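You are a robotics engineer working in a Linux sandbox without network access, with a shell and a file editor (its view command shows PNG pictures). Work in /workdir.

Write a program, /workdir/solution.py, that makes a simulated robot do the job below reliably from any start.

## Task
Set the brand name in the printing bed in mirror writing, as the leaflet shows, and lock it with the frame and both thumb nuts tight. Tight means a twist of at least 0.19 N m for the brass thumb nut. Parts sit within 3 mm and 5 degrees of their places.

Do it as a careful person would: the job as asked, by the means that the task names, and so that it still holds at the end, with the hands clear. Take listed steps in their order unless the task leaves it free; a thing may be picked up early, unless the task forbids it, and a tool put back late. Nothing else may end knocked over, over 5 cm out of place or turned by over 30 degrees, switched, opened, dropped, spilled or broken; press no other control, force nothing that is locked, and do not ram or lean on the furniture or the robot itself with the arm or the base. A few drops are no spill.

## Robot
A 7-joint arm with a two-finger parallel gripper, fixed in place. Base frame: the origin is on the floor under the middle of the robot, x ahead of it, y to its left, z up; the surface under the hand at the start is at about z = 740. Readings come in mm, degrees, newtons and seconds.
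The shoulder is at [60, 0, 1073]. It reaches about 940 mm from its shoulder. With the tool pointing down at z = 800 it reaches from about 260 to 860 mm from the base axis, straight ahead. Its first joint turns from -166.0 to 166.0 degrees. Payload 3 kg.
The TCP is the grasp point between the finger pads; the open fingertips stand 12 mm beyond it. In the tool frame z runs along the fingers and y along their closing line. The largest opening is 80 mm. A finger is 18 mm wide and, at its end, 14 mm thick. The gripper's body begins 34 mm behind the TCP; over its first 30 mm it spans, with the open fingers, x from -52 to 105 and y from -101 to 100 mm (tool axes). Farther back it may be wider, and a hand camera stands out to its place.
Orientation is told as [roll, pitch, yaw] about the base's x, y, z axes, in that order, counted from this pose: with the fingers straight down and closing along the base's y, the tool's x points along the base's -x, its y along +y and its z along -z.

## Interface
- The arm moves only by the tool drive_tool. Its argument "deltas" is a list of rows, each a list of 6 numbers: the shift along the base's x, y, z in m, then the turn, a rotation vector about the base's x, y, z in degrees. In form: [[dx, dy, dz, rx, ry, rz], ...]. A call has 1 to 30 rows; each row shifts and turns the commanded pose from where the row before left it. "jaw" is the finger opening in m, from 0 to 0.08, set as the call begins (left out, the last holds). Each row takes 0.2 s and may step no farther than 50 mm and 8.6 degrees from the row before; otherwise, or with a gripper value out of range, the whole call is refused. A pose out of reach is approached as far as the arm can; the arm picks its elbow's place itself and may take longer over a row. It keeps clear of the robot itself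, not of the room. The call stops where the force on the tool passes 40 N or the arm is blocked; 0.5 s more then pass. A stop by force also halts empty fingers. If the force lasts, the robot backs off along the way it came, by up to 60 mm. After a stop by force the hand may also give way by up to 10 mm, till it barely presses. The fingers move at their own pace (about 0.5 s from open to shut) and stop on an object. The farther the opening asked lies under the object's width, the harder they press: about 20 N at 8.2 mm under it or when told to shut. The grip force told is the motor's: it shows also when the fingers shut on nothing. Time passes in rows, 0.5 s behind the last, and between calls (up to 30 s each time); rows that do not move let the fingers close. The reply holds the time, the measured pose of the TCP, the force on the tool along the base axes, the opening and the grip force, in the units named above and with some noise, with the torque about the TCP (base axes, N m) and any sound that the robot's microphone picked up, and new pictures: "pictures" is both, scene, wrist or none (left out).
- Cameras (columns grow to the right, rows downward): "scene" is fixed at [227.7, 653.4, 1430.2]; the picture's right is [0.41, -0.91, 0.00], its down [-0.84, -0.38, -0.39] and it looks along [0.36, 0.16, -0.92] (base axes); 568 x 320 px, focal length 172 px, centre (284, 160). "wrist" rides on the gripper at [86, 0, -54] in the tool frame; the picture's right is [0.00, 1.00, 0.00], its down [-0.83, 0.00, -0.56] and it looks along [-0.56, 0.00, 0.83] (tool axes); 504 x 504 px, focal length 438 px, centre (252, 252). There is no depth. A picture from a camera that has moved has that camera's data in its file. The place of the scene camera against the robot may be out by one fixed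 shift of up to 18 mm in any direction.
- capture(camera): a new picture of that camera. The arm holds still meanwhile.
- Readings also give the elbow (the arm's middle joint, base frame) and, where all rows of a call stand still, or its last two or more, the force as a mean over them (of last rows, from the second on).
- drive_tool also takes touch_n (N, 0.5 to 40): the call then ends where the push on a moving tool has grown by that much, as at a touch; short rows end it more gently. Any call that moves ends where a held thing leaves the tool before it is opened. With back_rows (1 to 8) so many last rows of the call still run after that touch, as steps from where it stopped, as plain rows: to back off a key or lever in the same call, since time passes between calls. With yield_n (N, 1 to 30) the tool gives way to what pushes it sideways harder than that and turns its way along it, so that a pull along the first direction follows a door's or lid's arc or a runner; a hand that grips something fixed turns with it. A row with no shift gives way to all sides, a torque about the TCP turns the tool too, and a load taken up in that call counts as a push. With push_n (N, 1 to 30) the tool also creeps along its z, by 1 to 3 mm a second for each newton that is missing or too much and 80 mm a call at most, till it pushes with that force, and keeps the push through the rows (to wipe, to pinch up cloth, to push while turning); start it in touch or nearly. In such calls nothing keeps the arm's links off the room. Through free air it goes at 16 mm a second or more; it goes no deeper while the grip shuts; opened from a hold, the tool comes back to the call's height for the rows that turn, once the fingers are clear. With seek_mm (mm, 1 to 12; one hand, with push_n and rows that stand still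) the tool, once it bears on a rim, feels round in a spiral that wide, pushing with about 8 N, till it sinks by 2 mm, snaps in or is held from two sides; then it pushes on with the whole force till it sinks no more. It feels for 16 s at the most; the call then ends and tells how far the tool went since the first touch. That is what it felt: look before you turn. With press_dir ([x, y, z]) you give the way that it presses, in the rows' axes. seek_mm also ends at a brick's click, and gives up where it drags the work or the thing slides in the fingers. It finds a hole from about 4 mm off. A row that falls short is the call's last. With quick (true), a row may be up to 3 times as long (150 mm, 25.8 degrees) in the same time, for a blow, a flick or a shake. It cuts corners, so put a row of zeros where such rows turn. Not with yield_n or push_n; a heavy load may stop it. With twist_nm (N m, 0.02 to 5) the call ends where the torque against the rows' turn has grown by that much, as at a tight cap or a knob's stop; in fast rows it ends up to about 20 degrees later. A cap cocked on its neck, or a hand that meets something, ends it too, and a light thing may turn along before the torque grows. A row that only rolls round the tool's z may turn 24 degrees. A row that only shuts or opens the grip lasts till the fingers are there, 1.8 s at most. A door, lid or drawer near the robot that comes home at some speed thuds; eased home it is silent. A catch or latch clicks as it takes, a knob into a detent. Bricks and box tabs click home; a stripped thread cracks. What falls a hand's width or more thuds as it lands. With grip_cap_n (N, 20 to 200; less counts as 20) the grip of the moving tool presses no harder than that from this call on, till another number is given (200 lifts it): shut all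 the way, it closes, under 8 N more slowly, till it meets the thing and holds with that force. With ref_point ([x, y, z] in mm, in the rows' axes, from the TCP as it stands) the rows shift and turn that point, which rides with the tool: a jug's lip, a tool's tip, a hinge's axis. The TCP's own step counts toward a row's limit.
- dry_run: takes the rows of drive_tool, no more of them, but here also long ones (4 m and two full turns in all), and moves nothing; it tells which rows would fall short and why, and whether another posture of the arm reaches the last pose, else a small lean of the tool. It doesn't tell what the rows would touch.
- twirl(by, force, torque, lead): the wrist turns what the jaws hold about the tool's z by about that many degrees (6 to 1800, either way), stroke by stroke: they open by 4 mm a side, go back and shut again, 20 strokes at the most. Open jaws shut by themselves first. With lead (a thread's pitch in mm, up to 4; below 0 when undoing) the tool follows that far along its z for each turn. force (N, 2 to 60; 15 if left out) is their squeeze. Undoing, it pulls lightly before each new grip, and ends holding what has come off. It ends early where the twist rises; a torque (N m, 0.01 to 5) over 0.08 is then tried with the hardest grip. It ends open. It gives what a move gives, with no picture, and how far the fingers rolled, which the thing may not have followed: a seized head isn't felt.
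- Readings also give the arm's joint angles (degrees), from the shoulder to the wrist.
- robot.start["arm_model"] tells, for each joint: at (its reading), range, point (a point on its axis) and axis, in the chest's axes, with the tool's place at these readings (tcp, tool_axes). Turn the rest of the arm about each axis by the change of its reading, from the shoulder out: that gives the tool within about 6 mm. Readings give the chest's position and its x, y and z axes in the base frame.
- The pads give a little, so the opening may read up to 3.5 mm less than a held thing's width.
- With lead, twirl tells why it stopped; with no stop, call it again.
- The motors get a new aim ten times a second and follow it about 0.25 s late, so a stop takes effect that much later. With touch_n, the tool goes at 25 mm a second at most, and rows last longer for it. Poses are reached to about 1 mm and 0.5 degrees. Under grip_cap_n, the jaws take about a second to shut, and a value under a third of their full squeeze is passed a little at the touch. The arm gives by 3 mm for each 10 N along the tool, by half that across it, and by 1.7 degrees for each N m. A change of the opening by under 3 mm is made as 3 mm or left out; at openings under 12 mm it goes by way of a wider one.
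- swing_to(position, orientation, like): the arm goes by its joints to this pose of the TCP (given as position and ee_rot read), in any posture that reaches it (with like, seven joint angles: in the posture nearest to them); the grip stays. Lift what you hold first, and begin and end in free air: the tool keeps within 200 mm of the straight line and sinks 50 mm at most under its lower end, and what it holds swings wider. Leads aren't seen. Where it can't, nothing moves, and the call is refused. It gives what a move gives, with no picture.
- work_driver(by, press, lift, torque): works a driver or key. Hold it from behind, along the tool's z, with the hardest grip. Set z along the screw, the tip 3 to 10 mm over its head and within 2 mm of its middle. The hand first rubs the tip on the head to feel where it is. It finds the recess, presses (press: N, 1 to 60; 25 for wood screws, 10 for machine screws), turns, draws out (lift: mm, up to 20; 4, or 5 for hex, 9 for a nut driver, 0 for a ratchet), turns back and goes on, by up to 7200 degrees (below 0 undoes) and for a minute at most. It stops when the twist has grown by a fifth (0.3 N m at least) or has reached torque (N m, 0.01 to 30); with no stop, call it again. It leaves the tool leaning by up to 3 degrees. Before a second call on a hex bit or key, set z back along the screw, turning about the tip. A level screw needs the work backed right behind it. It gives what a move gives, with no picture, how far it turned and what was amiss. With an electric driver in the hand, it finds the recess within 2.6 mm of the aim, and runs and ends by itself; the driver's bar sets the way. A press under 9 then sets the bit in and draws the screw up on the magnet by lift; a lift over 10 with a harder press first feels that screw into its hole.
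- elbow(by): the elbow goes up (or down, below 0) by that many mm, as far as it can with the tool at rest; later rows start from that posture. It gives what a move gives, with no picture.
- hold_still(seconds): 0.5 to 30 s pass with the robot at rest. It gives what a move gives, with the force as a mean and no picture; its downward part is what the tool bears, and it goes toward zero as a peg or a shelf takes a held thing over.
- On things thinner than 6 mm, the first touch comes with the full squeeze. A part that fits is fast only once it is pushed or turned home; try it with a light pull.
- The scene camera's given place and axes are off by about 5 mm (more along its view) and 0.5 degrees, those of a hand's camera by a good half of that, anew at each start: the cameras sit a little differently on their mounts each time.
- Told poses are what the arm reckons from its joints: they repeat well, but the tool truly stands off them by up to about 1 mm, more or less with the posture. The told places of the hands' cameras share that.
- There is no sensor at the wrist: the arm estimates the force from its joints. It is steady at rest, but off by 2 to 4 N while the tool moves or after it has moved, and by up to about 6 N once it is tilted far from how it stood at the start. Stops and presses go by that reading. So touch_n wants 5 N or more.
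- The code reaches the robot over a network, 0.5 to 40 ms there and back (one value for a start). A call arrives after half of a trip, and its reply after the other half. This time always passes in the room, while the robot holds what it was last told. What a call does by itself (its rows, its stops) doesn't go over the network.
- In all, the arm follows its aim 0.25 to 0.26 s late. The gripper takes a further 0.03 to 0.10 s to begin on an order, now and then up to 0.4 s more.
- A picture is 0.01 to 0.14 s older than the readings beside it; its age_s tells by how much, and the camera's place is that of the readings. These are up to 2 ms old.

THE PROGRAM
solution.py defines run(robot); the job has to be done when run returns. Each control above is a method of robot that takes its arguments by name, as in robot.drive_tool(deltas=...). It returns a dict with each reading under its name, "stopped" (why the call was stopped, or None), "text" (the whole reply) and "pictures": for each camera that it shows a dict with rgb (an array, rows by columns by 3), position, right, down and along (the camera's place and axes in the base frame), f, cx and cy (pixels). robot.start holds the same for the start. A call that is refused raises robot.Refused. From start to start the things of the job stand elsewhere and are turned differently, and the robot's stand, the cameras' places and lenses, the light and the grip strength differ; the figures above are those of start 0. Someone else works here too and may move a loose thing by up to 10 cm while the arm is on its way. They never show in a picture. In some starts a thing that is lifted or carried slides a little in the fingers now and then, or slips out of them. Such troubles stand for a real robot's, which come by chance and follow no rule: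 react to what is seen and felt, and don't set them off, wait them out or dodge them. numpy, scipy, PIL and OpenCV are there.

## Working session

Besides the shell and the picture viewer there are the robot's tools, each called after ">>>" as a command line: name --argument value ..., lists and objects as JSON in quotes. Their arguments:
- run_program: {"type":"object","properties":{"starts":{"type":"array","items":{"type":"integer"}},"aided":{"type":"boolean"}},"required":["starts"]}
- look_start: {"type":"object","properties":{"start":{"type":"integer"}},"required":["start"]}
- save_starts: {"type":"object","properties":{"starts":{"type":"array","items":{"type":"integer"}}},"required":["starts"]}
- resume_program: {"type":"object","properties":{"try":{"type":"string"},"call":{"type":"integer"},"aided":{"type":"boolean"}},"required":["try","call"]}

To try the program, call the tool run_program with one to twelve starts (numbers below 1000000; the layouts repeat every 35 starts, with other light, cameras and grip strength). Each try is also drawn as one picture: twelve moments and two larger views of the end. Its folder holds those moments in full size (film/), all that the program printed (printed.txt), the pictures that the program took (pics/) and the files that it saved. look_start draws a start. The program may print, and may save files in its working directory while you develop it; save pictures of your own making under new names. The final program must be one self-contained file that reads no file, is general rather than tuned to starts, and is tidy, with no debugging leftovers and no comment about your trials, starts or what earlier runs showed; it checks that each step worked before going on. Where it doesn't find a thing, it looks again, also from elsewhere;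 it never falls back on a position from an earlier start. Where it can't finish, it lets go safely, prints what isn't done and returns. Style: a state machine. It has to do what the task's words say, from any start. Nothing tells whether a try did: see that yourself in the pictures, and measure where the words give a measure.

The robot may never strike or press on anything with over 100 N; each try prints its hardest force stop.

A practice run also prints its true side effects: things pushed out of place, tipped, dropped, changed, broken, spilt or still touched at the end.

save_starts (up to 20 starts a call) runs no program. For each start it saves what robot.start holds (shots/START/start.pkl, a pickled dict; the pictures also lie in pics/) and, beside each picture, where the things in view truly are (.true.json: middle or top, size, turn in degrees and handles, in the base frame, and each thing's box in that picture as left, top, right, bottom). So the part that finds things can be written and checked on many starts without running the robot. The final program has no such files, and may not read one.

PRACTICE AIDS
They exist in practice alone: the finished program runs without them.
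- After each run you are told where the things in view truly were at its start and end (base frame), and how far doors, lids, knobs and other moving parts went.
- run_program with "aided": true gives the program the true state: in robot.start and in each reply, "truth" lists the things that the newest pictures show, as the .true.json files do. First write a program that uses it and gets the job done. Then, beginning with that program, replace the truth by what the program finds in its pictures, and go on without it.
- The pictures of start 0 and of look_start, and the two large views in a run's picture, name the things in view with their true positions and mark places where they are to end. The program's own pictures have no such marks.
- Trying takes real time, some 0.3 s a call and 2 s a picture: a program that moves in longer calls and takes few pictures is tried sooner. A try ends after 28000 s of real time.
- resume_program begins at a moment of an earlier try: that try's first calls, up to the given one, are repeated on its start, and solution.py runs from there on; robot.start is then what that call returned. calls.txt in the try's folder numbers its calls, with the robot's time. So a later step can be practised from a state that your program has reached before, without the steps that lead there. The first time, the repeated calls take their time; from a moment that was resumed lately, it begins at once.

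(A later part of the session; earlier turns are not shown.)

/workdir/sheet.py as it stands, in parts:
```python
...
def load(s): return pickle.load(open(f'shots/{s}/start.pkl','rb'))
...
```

View /workdir/v/scene0.png

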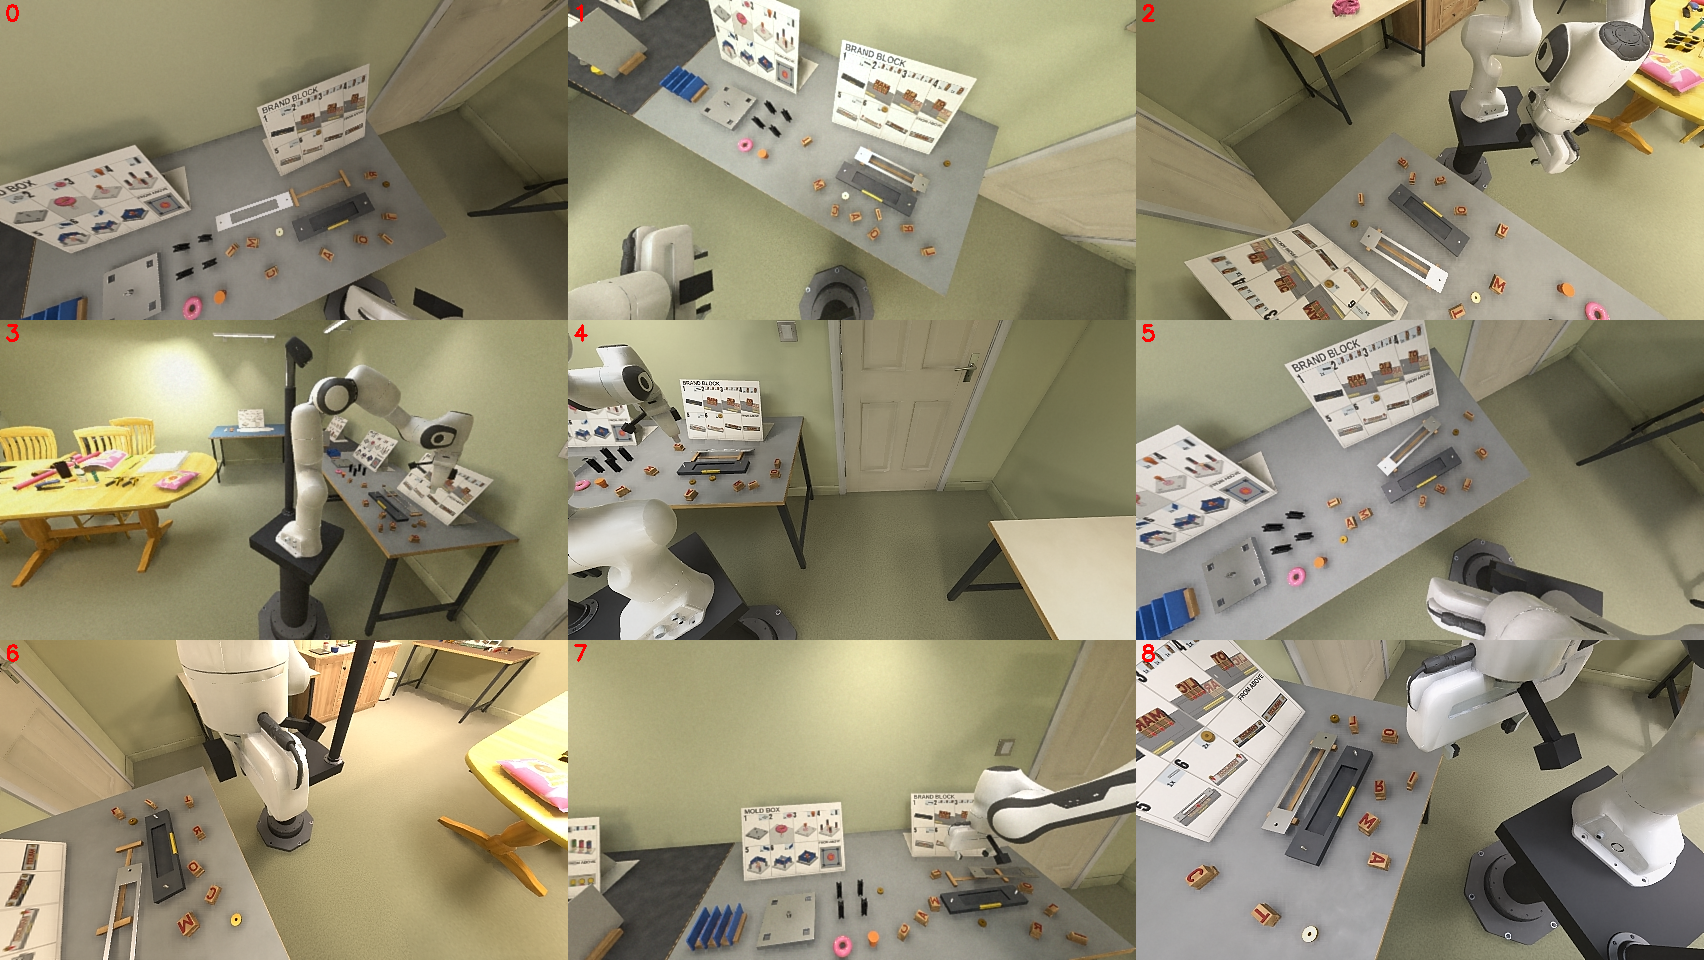

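View /workdir/v/wrist0.png

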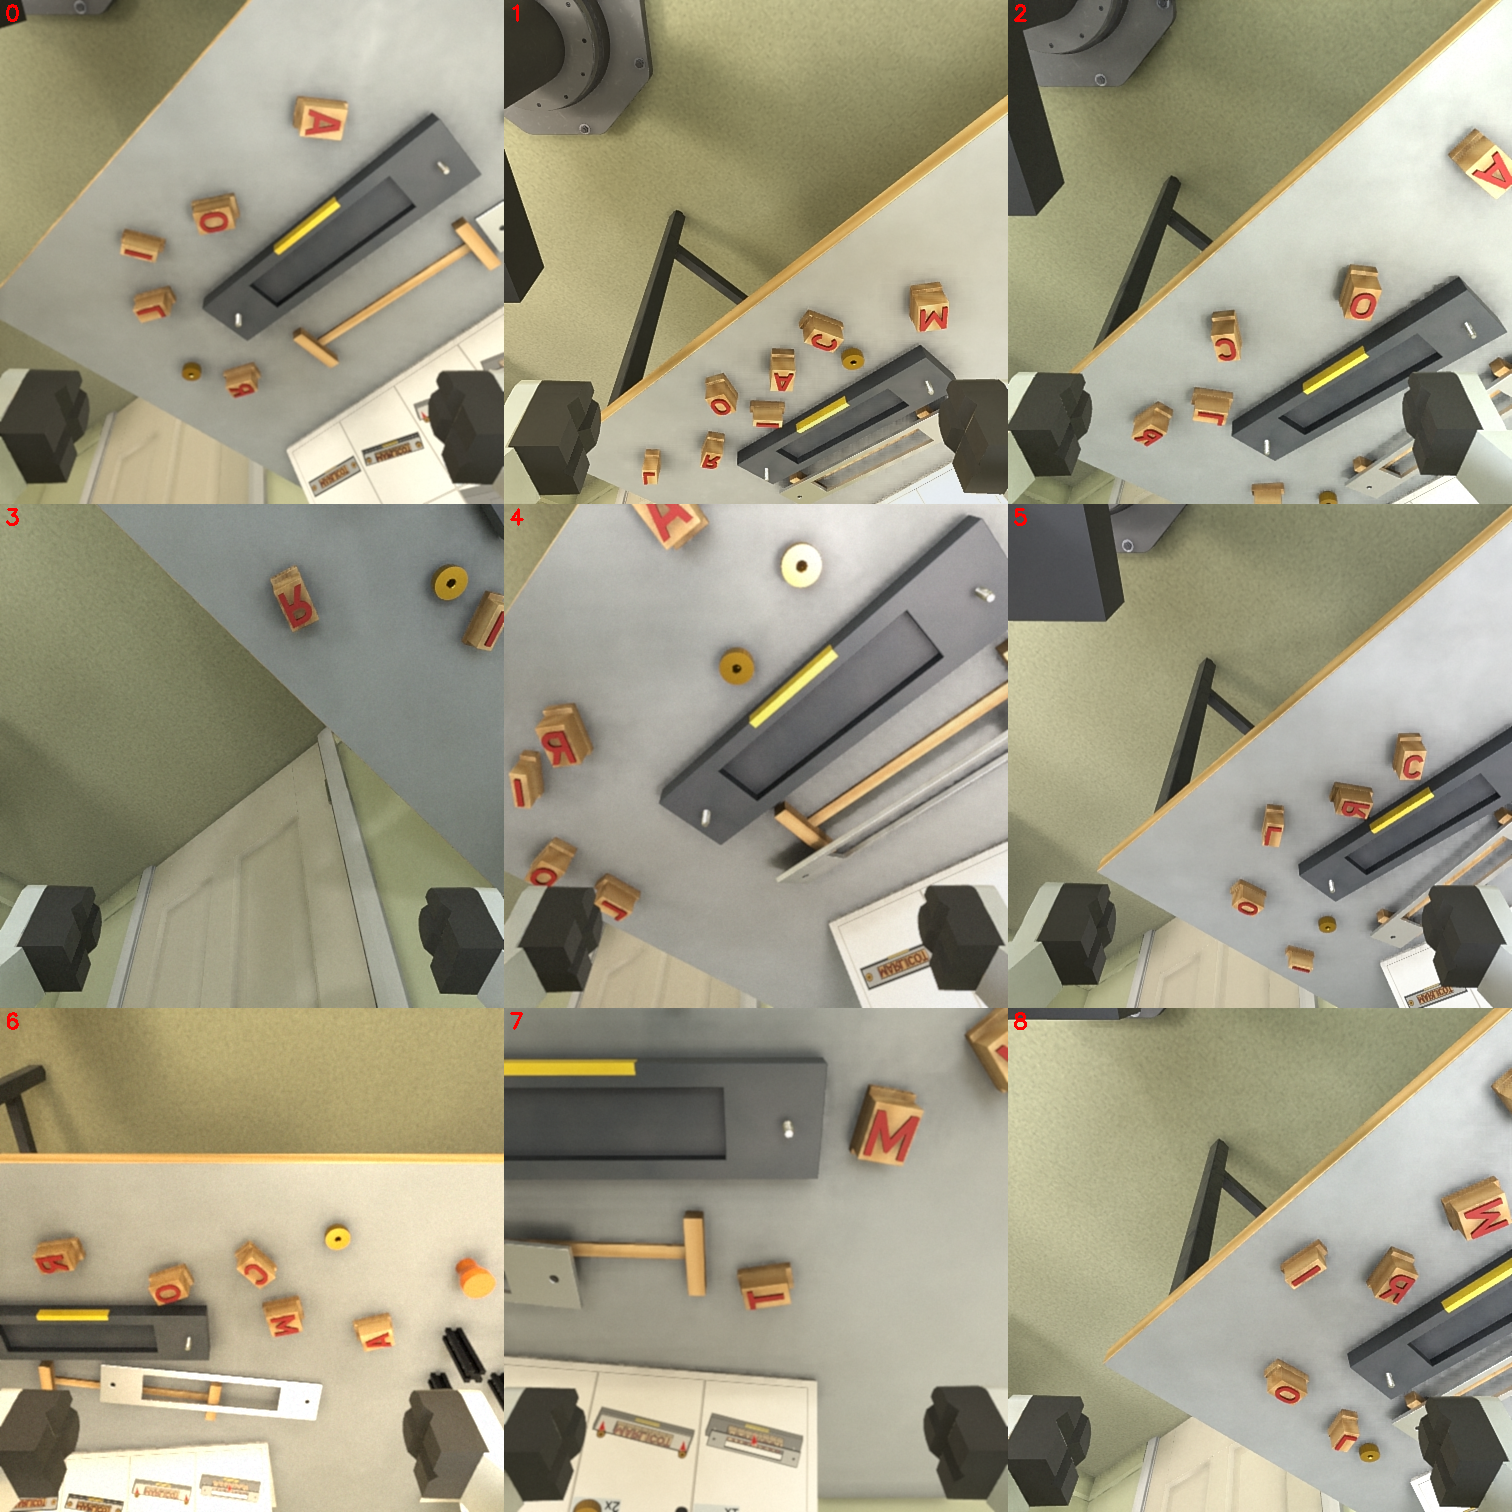

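View /workdir/v/scene1.png

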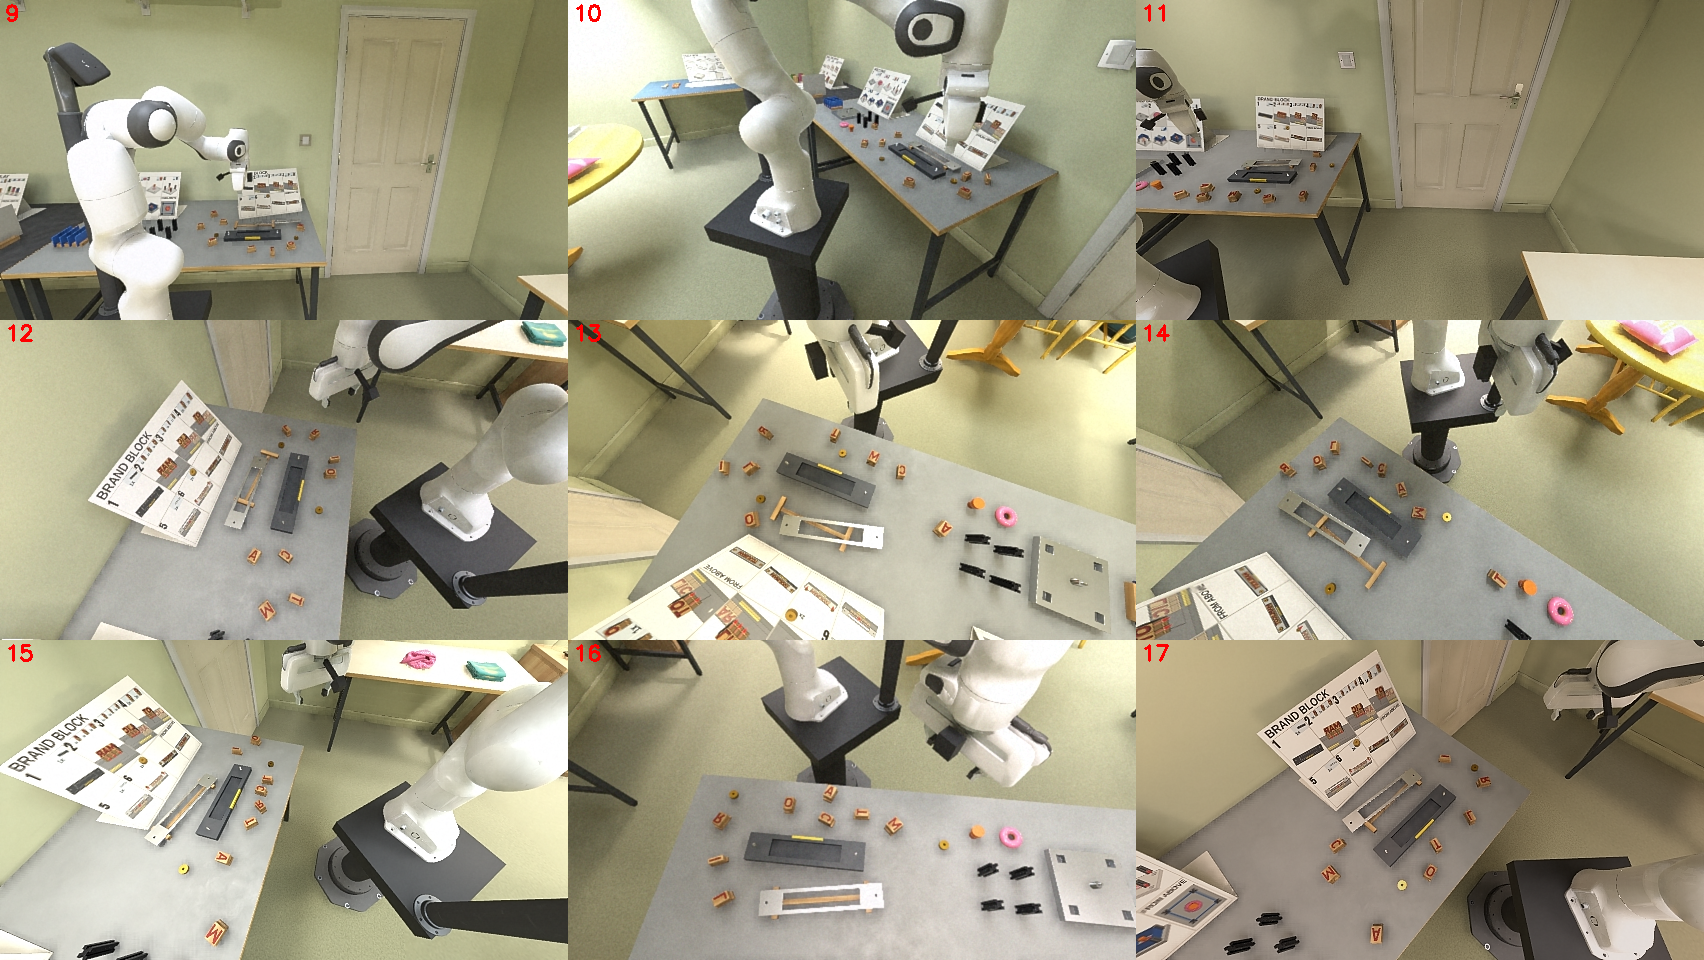

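View /workdir/v/wrist1.png

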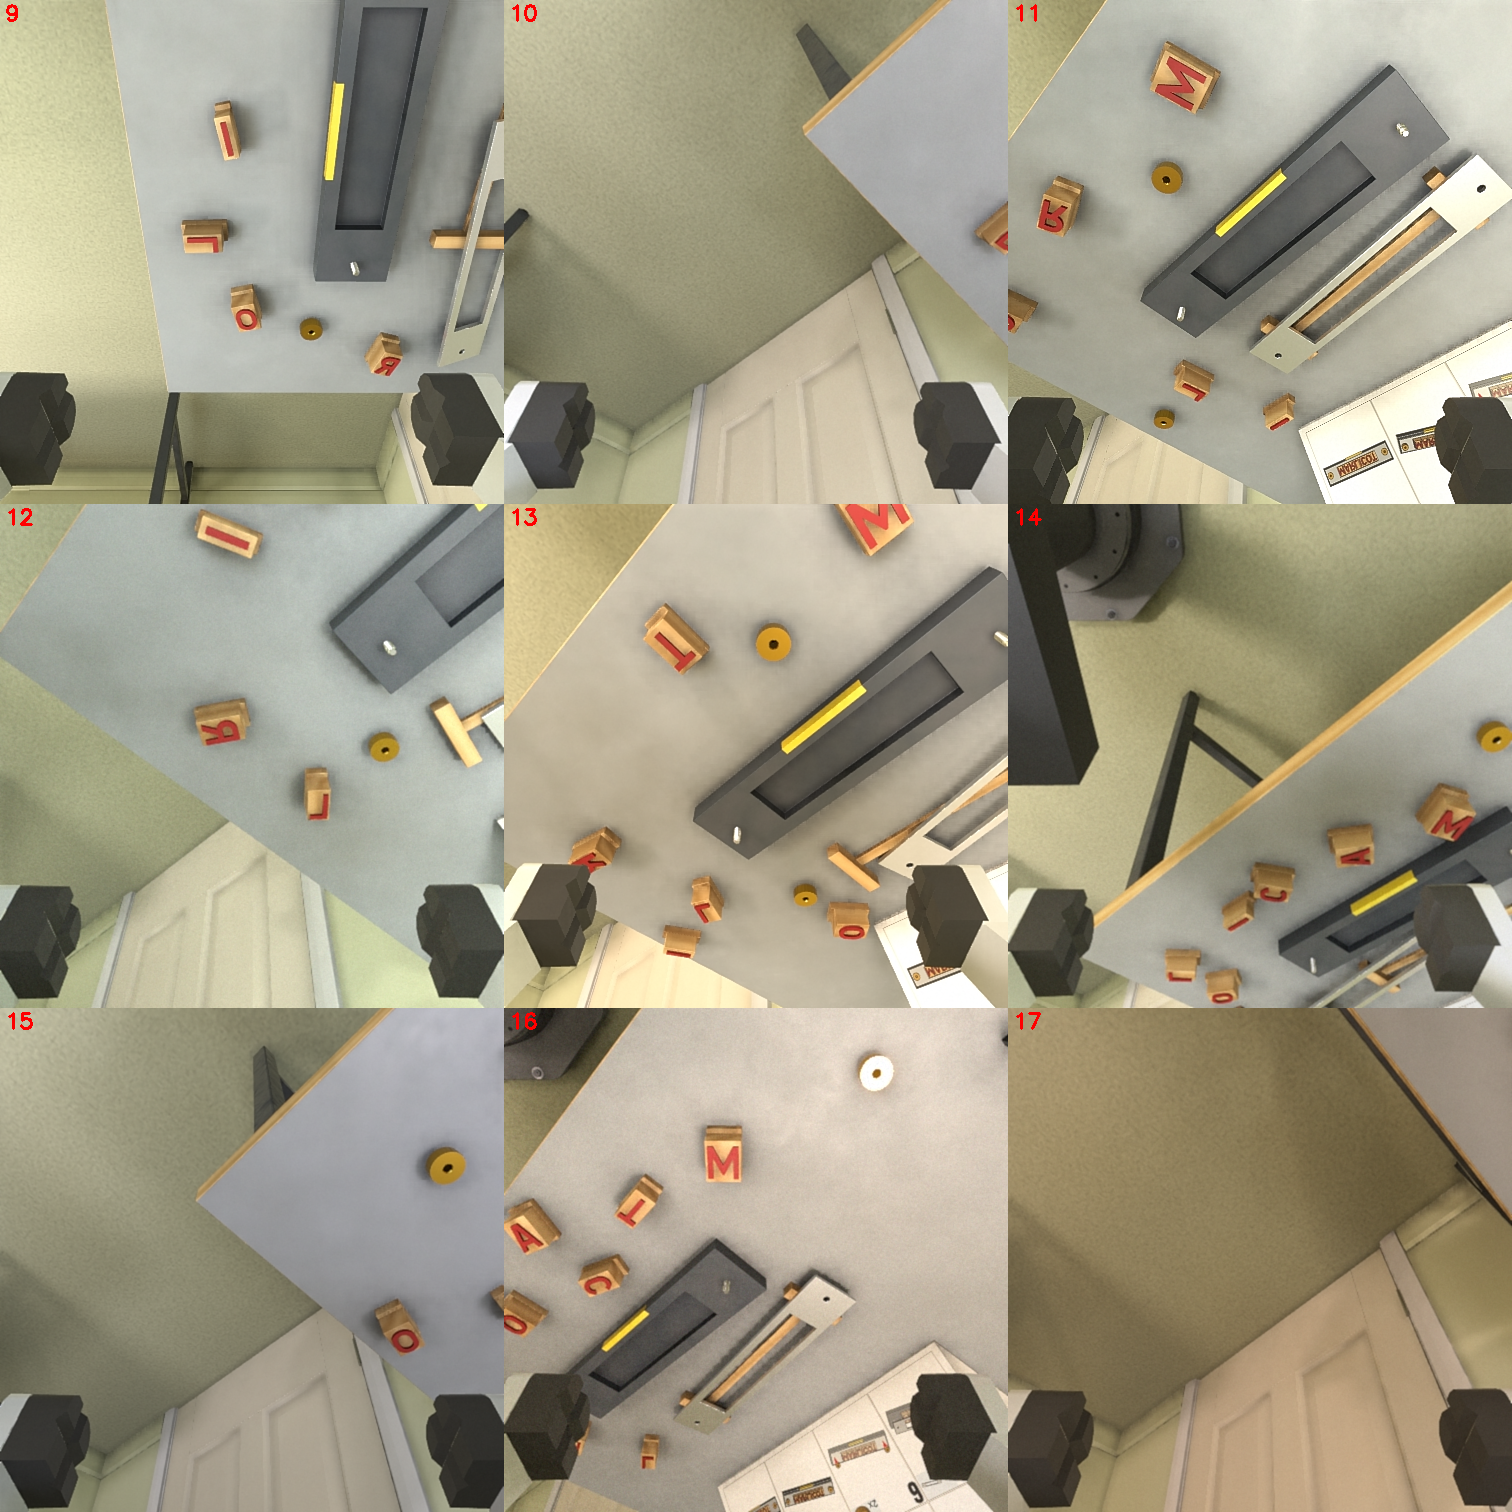

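```bash
cd /workdir; cat > base.py <<'E'
import numpy as np, cv2, pickle, time
from scipy.spatial.transform import Rotation as Rot
R0=np.diag([-1.,1.,-1.])
def rot_of(rpy): return Rot.from_euler('xyz',rpy,degrees=True).as_matrix()@R0
def rpy_of(R): return Rot.from_matrix(R@R0.T).as_euler('xyz',degrees=True)
def Rz(a): return Rot.from_euler('z',a,degrees=True).as_matrix()
def ori(yaw,tilt=0): return Rz(yaw)@Rot.from_euler('y',tilt,degrees=True).as_matrix()@R0
class Arm:
    def __init__(s,robot):
        s.r=robot; s.last=robot.start; s.n=0
    @property
    def p(s): return np.array(s.last['position'],float)
    @property
    def R(s): return rot_of(s.last['ee_rot'])
    def go(s,p,R=None,step=45,astep=8,**kw):
        R=s.R if R is None else R
        d=np.array(p,float)-s.p; rv=Rot.from_matrix(R@s.R.T).as_rotvec(degrees=True)
        n=int(max(1,np.ceil(np.linalg.norm(d)/step),np.ceil(np.linalg.norm(rv)/astep)))
        row=list(d/n/1000)+list(rv/n)
        while n>0:
            k=min(n,30); n-=k
            s.last=s.r.drive_tool(deltas=[row]*k,**kw)
            if s.last['stopped']: print('STOP',s.last['stopped']); break
        return s.last
    def snap(s,name):
        r=s.r.capture(camera='wrist')
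        pickle.dump(r,open(f'{name}.pkl','wb'))
        return r
E
cat base.py > solution.py; cat >> solution.py <<'E'
def run(robot):
    a=Arm(robot)
    T={t['name']:t for t in robot.start['truth']}
    print(robot.start['truth'] if False else list(T))
    c=np.array([359,501,0.]); B=Rz(-45)
    def cam_at(pos,yaw,tilt):
        R=ori(yaw,tilt); return c+B@np.array(pos)-R@np.array([86,0,-54.]),R
    def view(name,pos,yaw,tilt):
        p,R=cam_at(pos,yaw,tilt)
        r=a.go(p,R); print(name,p.round(1),r['position'],r['ee_rot'],r['joint angles'],r['t'])
        r=a.snap(name); print(r['text'])
    view('l0',[-28,0,1100],45,-25)
    view('l1',[-130,110,1030],45,-25)
    view('l2',[-28,110,1030],45,-25)
    view('l3',[80,110,1030],45,-25)
    view('l4',[80,110,950],45,-25)
    view('l5',[-28,110,950],45,-25)
    view('l6',[-130,110,950],45,-25)
    view('t0',[0,0,1150],45,34)
    view('t1',[0,-100,1200],45,15)
    view('t2',[0,-200,1100],45,0)
E
```

```text
(no output)
```

>>> run_program --starts '[4]' --aided true

```text
start 4: the program ran to its end; ended at 15 s after 20 calls; force stops 0; side effects: none; picture: runs/004_start4/film.png
truly, at the start (base frame, mm): letter m block middle [151.0, 689.0, 756.0], turned 28.0 degrees; letter a block middle [220.0, 400.0, 756.0], turned 125.0 degrees; letter r block middle [379.0, 301.0, 756.0], turned 98.0 degrees; letter l block middle [575.0, 305.0, 756.0], turned 134.0 degrees; letter i block middle [422.0, 259.0, 756.0], turned -101.0 degrees; letter c block middle [303.0, 791.0, 756.0], turned -142.0 degrees; letter o block middle [525.0, 251.0, 756.0], turned 47.0 degrees; letter t block middle [32.0, 633.0, 756.0], turned -77.0 degrees; locking frame middle [447.0, 592.0, 756.0], turned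 134.0 degrees; brass thumb nut middle [254.0, 481.0, 747.0], turned -136.0 degrees; brass thumb nut middle [322.0, 438.0, 747.0], turned -159.0 degrees; printing bed middle [359.0, 501.0, 759.0], turned -45.0 degrees; frame rest middle [410.0, 577.0, 747.0], turned -46.0 degrees; leaflet middle [577.0, 758.0, 873.0], turned -51.0 degrees
truly, at the end (base frame, mm): letter m block middle [151.0, 689.0, 756.0], turned 28.0 degrees; letter a block middle [220.0, 400.0, 756.0], turned 125.0 degrees; letter r block middle [379.0, 301.0, 756.0], turned 98.0 degrees; letter l block middle [575.0, 305.0, 756.0], turned 134.0 degrees; letter i block middle [422.0, 259.0, 756.0], turned -101.0 degrees; letter c block middle [303.0, 791.0, 756.0], turned -142.0 degrees; letter o block middle [525.0, 251.0, 756.0], turned 47.0 degrees; letter t block middle [32.0, 633.0, 756.0], turned -77.0 degrees; locking frame middle [447.0, 592.0, 756.0], turned 134.0 degrees; brass thumb nut middle [254.0, 481.0, 747.0], turned -136.0 degrees; brass thumb nut middle [322.0, 438.0, 747.0], turned -159.0 degrees; printing bed middle [359.0, 501.0, 759.0], turned -45.0 degrees; frame rest middle [410.0, 577.0, 747.0], turned -46.0 degrees
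truly, parts that move: light switch rocker turns from -7 (shut) to 7 (open) degrees: 7 at the start, 7 to 7 on the way, 7 at the end
['letter m block', 'letter a block', 'letter r block', 'letter l block', 'letter i block', 'letter c block', 'letter o block', 'letter t block', 'locking frame', 'brass thumb nut', 'printing bed', 'frame rest', 'leaflet']
l0 [ 410.5  592.  1087.4] [411.0, 592.5, 1088.2] [-0.1, -24.9, 45.2] [57.0, 12.9, 3.4, 107.2, -12.0, 36.4, 23.1] 1.9
taken
l1 [ 416.1  742.  1017.4] [415.2, 741.2, 1018.4] [-0.1, -24.9, 45.0] [63.3, 42.7, 3.4, 70.6, -15.6, 44.2, 29.4] 3.3
taken
l2 [ 488.2  669.8 1017.4] [488.7, 670.7, 1015.6] [0.0, -25.1, 45.0] [54.5, 36.4, 4.5, 82.1, -13.1, 37.7, 21.3] 4.6
taken
l3 [ 564.6  593.5 1017.4] [564.3, 593.6, 1018.0] [0.1, -25.1, 45.1] [44.5, 32.8, 6.5, 88.1, -9.1, 34.5, 10.4] 5.7
taken
l4 [564.6 593.5 937.4] [564.7, 592.9, 937.5] [0.0, -25.1, 45.0] [46.8, 38.8, 3.2, 90.5, -8.5, 25.8, 10.8] 6.7
taken
l5 [488.2 669.8 937.4] [489.1, 669.9, 937.0] [-0.1, -25.0, 44.9] [57.4, 42.1, 0.4, 84.4, -11.7, 29.6, 21.8] 7.9
taken
l6 [416.1 742.  937.4] [416.3, 741.3, 937.1] [0.0, -25.0, 45.0] [65.8, 48.0, -0.9, 73.7, -13.5, 35.6, 29.8] 9.8
taken
t0 [ 388.1  530.1 1057.1] [387.8, 531.0, 1057.4] [0.1, 33.9, 44.8] [51.4, 41.6, 7.7, 57.7, 2.9, 114.1, 14.2] 12.7
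taken
t1 [ 337.1  479.1 1125.6] [336.0, 479.0, 1124.8] [-0.3, 15.2, 44.7] [50.8, 8.7, 8.6, 97.3, 2.3, 88.9, 14.4] 14.0
taken
t2 [ 278.4  420.4 1046. ] [279.3, 421.2, 1046.0] [-0.1, -0.1, 45.0] [51.5, -11.0, 10.7, 134.7, 2.3, 56.0, 15.7] 15.1
taken
```

```bash
cd /workdir; ls runs/004_start4 runs/004_start4/*/; cat runs/004_start4/calls.txt | head; python3 -c "
import pickle,cv2,numpy as np
def L(n): return pickle.load(open(f'runs/004_start4/{n}.pkl','rb'))['pictures']['wrist']['rgb'][::-1,::-1]
im=np.vstack([np.hstack([L(n) for n in r]) for r in [['l1','l2','l3'],['l6','l5','l4']]])
cv2.imwrite('v/a.png',im[:,:,::-1])
im=np.vstack([np.hstack([L(n) for n in r]) for r in [['l0','t0'],['t1','t2']]])
cv2.imwrite('v/b.png',im[:,:,::-1])
print(pickle.load(open(f'runs/004_start4/l0.pkl','rb')).keys())
"
```

```text
runs/004_start4:
calls.txt
film
film.png
l0.pkl
l1.pkl
l2.pkl
l3.pkl
l4.pkl
l5.pkl
l6.pkl
pics
printed.txt
solution.py
t0.pkl
t1.pkl
t2.pkl

runs/004_start4/film/:
00_0s.png
01_0s.png
02_6s.png
03_6s.png
04_6s.png
05_6s.png
06_13s.png
07_13s.png
08_13s.png
09_13s.png
10_15s.png
11_15s.png

runs/004_start4/pics/:
000_scene.json
000_scene.png
000_wrist.json
000_wrist.png
002_wrist.json
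002_wrist.png
004_wrist.json
004_wrist.png
006_wrist.json
006_wrist.png
009_wrist.json
009_wrist.png
011_wrist.json
011_wrist.png
013_wrist.json
013_wrist.png
015_wrist.json
015_wrist.png
018_wrist.json
018_wrist.png
020_wrist.json
020_wrist.png
022_wrist.json
022_wrist.png
1 1.9 s drive_tool
2 2.0 s capture
3 3.3 s drive_tool
4 3.3 s capture
5 4.6 s drive_tool
6 4.6 s capture
7 5.7 s drive_tool
8 5.8 s capture
9 6.7 s drive_tool
10 6.7 s capture
dict_keys(['stopped', 'text', 'taken', 'truth', 'pictures'])
```

View /workdir/v/a.png

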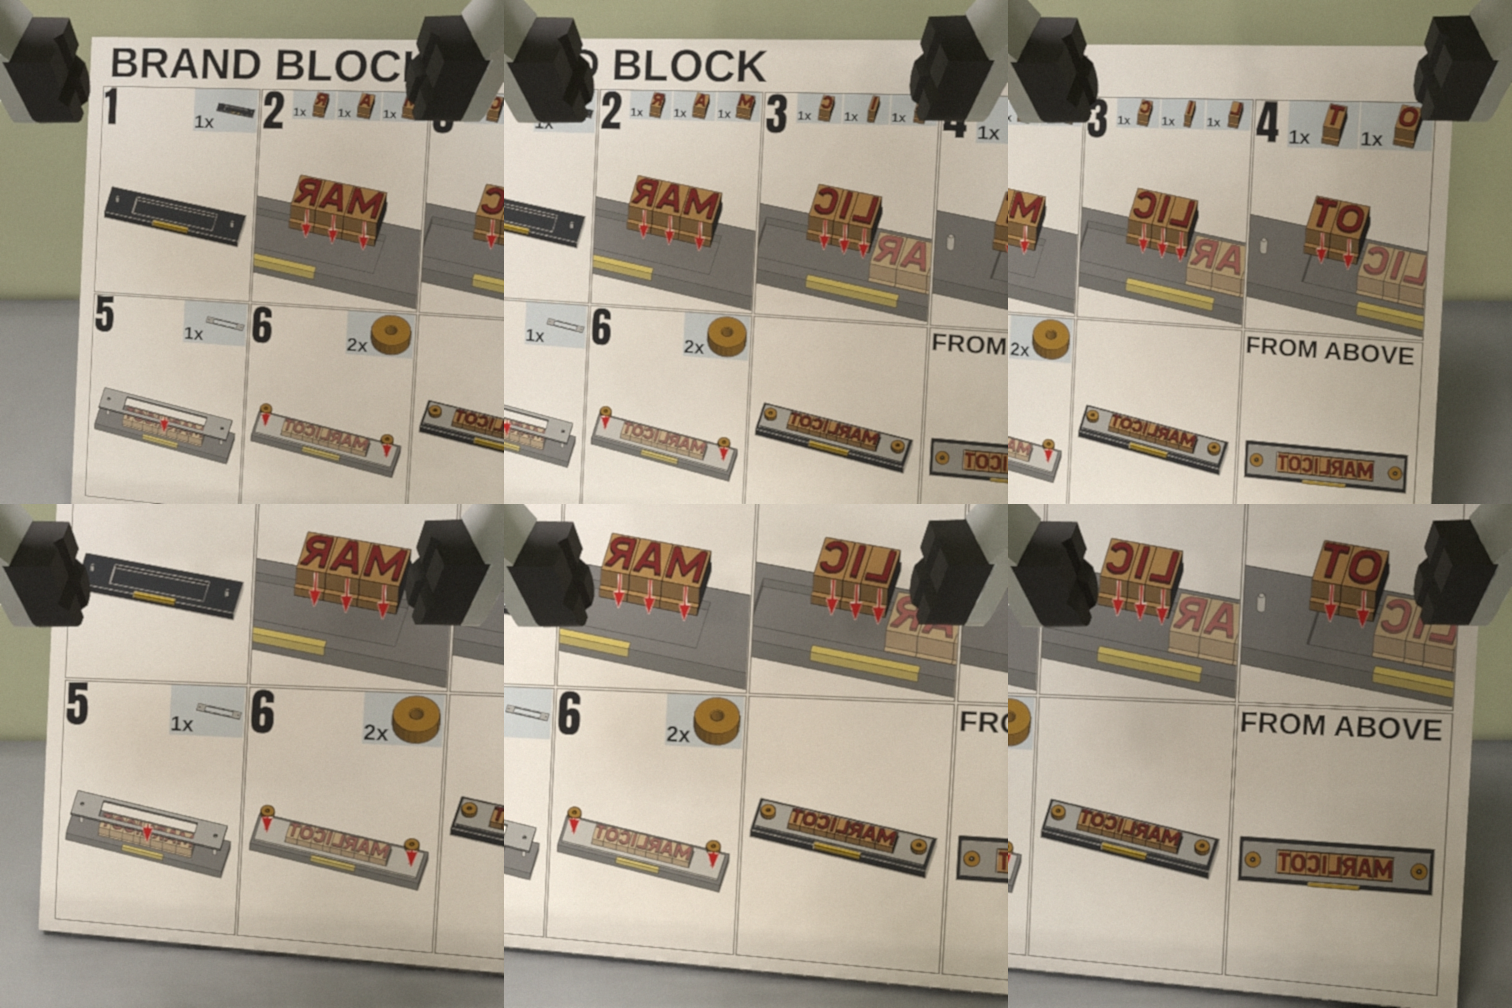

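View /workdir/v/b.png

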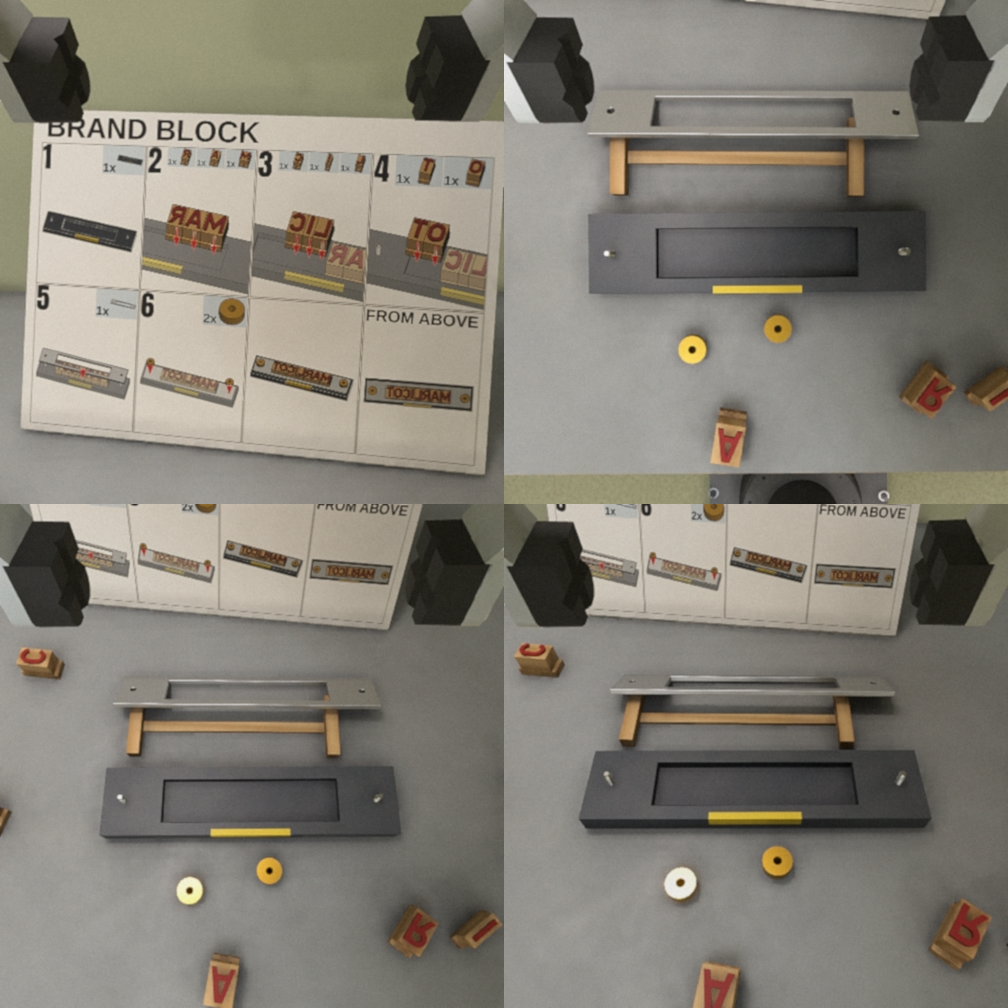

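```bash
cd /workdir; cat base.py > solution.py; cat >> solution.py <<'E'
def run(robot):
    a=Arm(robot)
    T={t['name']:t for t in robot.start['truth']}
    c=np.array([359,501,0.]); B=Rz(-45)
    def look(name,target,yaw,tilt,dist):
        R=ori(yaw,tilt); al=R@np.array([-0.5637,0,0.826])
        p=np.array(target,float)-al*dist-R@np.array([86,0,-54.])
        hi=max(a.p[2],p[2],900)
        a.go([*a.p[:2],hi]); a.go([*p[:2],hi],R)
        r=a.go(p,R); print(name,p.round(1),r['position'],r['ee_rot'],r['joint angles'],r['t'])
        r=a.snap(name)
    W=lambda x,y,z:c+B@np.array([x,y,z])
    look('bed_mid',W(0,0,755),45,34,190)
    look('bed_r',W(110,0,755),45,34,180)
    look('bed_l',W(-110,0,755),45,34,180)
    look('bed_r2',W(110,0,755),45,0,170)
    look('bed_l2',W(-110,0,755),45,0,170)
    look('bed_r3',W(110,0,755),135,0,170)
    look('bed_mid2',W(0,0,755),135,0,170)
    look('bed_mid3',W(0,0,755),45,-10,170)
    look('nut',[254,481,750],45,-10,170)
    look('O1',[525,251,760],47,0,170)
    look('O2',[525,251,760],-43,0,170)
    look('O3',[525,251,760],-43,34,180)
    look('O4',[525,251,760],137,0,170)
    look('I1',[422,259,760],79,0,170)
    look('I2',[422,259,760],-11,0,170)
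    look('I3',[422,259,760],-11,34,180)
E
```

```text
(no output)
```

>>> run_program --starts '[4]' --aided true

```text
start 4: the program ran to its end; ended at 63 s after 64 calls; force stops 0; side effects: none; picture: runs/005_start4/film.png
truly, at the start (base frame, mm): letter m block middle [151.0, 689.0, 756.0], turned 28.0 degrees; letter a block middle [220.0, 400.0, 756.0], turned 125.0 degrees; letter r block middle [379.0, 301.0, 756.0], turned 98.0 degrees; letter l block middle [575.0, 305.0, 756.0], turned 134.0 degrees; letter i block middle [422.0, 259.0, 756.0], turned -101.0 degrees; letter c block middle [303.0, 791.0, 756.0], turned -142.0 degrees; letter o block middle [525.0, 251.0, 756.0], turned 47.0 degrees; letter t block middle [32.0, 633.0, 756.0], turned -77.0 degrees; locking frame middle [447.0, 592.0, 756.0], turned 134.0 degrees; brass thumb nut middle [254.0, 481.0, 747.0], turned -136.0 degrees; brass thumb nut middle [322.0, 438.0, 747.0], turned -159.0 degrees; printing bed middle [359.0, 501.0, 759.0], turned -45.0 degrees; frame rest middle [410.0, 577.0, 747.0], turned -46.0 degrees; leaflet middle [577.0, 758.0, 873.0], turned -51.0 degrees
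truly, at the end (base frame, mm): letter m block middle [151.0, 689.0, 756.0], turned 28.0 degrees; letter a block middle [220.0, 400.0, 756.0], turned 125.0 degrees; letter r block middle [379.0, 301.0, 756.0], turned 98.0 degrees; letter l block middle [575.0, 305.0, 756.0], turned 134.0 degrees; letter i block middle [422.0, 259.0, 756.0], turned -101.0 degrees; letter c block middle [303.0, 791.0, 756.0], turned -142.0 degrees; letter o block middle [525.0, 251.0, 756.0], turned 47.0 degrees; letter t block middle [32.0, 633.0, 756.0], turned -77.0 degrees; locking frame middle [447.0, 592.0, 756.0], turned 134.0 degrees; brass thumb nut middle [254.0, 481.0, 747.0], turned -136.0 degrees; printing bed middle [359.0, 501.0, 759.0], turned -45.0 degrees; frame rest middle [410.0, 577.0, 747.0], turned -46.0 degrees
bed_mid [387.3 529.3 852.1] [386.6, 529.3, 852.4] [-0.1, 34.0, 44.6] [53.1, 50.0, 4.5, 73.2, 3.4, 90.2, 11.4] 4.1
bed_r [465.2 451.6 842.1] [465.6, 452.4, 841.3] [-0.1, 34.0, 45.0] [47.4, 48.4, 0.3, 77.5, 1.1, 88.0, 2.2] 7.1
bed_l [309.6 607.2 842.1] [308.1, 607.6, 842.4] [0.5, 34.0, 44.9] [59.8, 58.3, 7.4, 60.4, 5.6, 93.5, 19.5] 10.7
bed_r2 [429.8 416.3 841.4] [429.6, 416.4, 840.9] [0.0, 0.3, 44.8] [48.7, 22.8, -0.3, 125.6, 0.2, 31.8, 3.5] 14.3
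bed_l2 [274.3 571.8 841.4] [273.4, 572.1, 842.5] [0.3, -0.1, 45.1] [65.2, 29.4, 4.4, 114.0, -3.2, 36.5, 26.5] 17.7
bed_r3 [443.7 416.3 841.4] [444.5, 416.0, 842.3] [0.0, 0.1, 134.6] [36.2, 24.2, 10.7, 123.7, -8.3, 32.8, -81.6] 22.5
bed_mid2 [366.  494.  841.4] [365.6, 494.4, 840.9] [0.0, -0.2, 135.3] [43.3, 26.6, 14.7, 120.4, -11.4, 34.2, -69.3] 25.8
bed_mid3 [341.5 483.5 838.4] [342.2, 484.7, 838.5] [-0.1, -9.9, 45.2] [59.7, 22.0, -0.3, 131.4, -8.2, 17.2, 22.0] 30.6
nut [236.5 463.5 833.4] [236.5, 464.0, 833.1] [0.1, -9.8, 44.8] [68.7, 15.8, -0.7, 143.2, -16.5, 12.4, 39.0] 33.6
O1 [518.3 243.8 846.4] [518.1, 244.3, 846.7] [-0.3, -0.2, 46.9] [40.8, 17.8, -12.0, 133.8, 7.1, 28.8, -23.8] 37.8
O2 [517.8 257.7 846.4] [518.3, 257.5, 846.8] [0.0, 0.0, -42.9] [50.8, 19.5, -20.3, 132.1, 13.3, 30.3, 62.9] 42.8
O3 [554.3 223.6 847.1] [555.0, 223.2, 847.3] [-0.1, 34.2, -43.2] [30.7, 29.4, -15.7, 113.3, 40.7, 65.2, 32.3] 46.1
O4 [532.2 244.3 846.4] [543.0, 236.0, 899.6] [-17.0, 12.4, -151.4] [99.3, 55.9, -83.3, 129.9, 87.0, 71.8, 118.5] 51.5
I1 [420.1 249.4 846.4] [543.1, 235.6, 899.6] [-17.0, 12.3, -151.4] [99.3, 55.8, -83.3, 129.9, 86.9, 71.7, 118.5] 53.8
I2 [412.4 260.9 846.4] [412.8, 261.3, 846.7] [-0.4, -0.1, -11.3] [123.1, 55.0, -79.9, 142.5, 73.3, 57.0, 0.1] 59.5
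I3 [461.4 251.3 847.1] [461.7, 249.9, 846.5] [-0.1, 33.8, -11.3] [85.8, 50.7, -67.0, 117.6, 57.8, 89.7, -2.2] 63.1
```

```bash
cd /workdir; cat > sh.py <<'E'
import pickle,cv2,numpy as np,sys
run=sys.argv[1]; names=sys.argv[2:]
def L(n):
    i=pickle.load(open(f'runs/{run}/{n}.pkl','rb'))['pictures']['wrist']['rgb'][::-1,::-1].copy()
    cv2.putText(i,n,(200,20),0,.6,(255,0,0),2); return i
ims=[L(n) for n in names]
while len(ims)%3: ims.append(ims[0]*0)
im=np.vstack([np.hstack(ims[i:i+3]) for i in range(0,len(ims),3)])
cv2.imwrite('v/a.png',im[:,:,::-1])
E
python3 sh.py 005_start4 O1 O2 O3 I2 I3 nut; cp v/a.png v/b.png; python3 sh.py 005_start4 bed_l bed_mid bed_r bed_r2 bed_r3 bed_mid3
```

```text
(no output)
```

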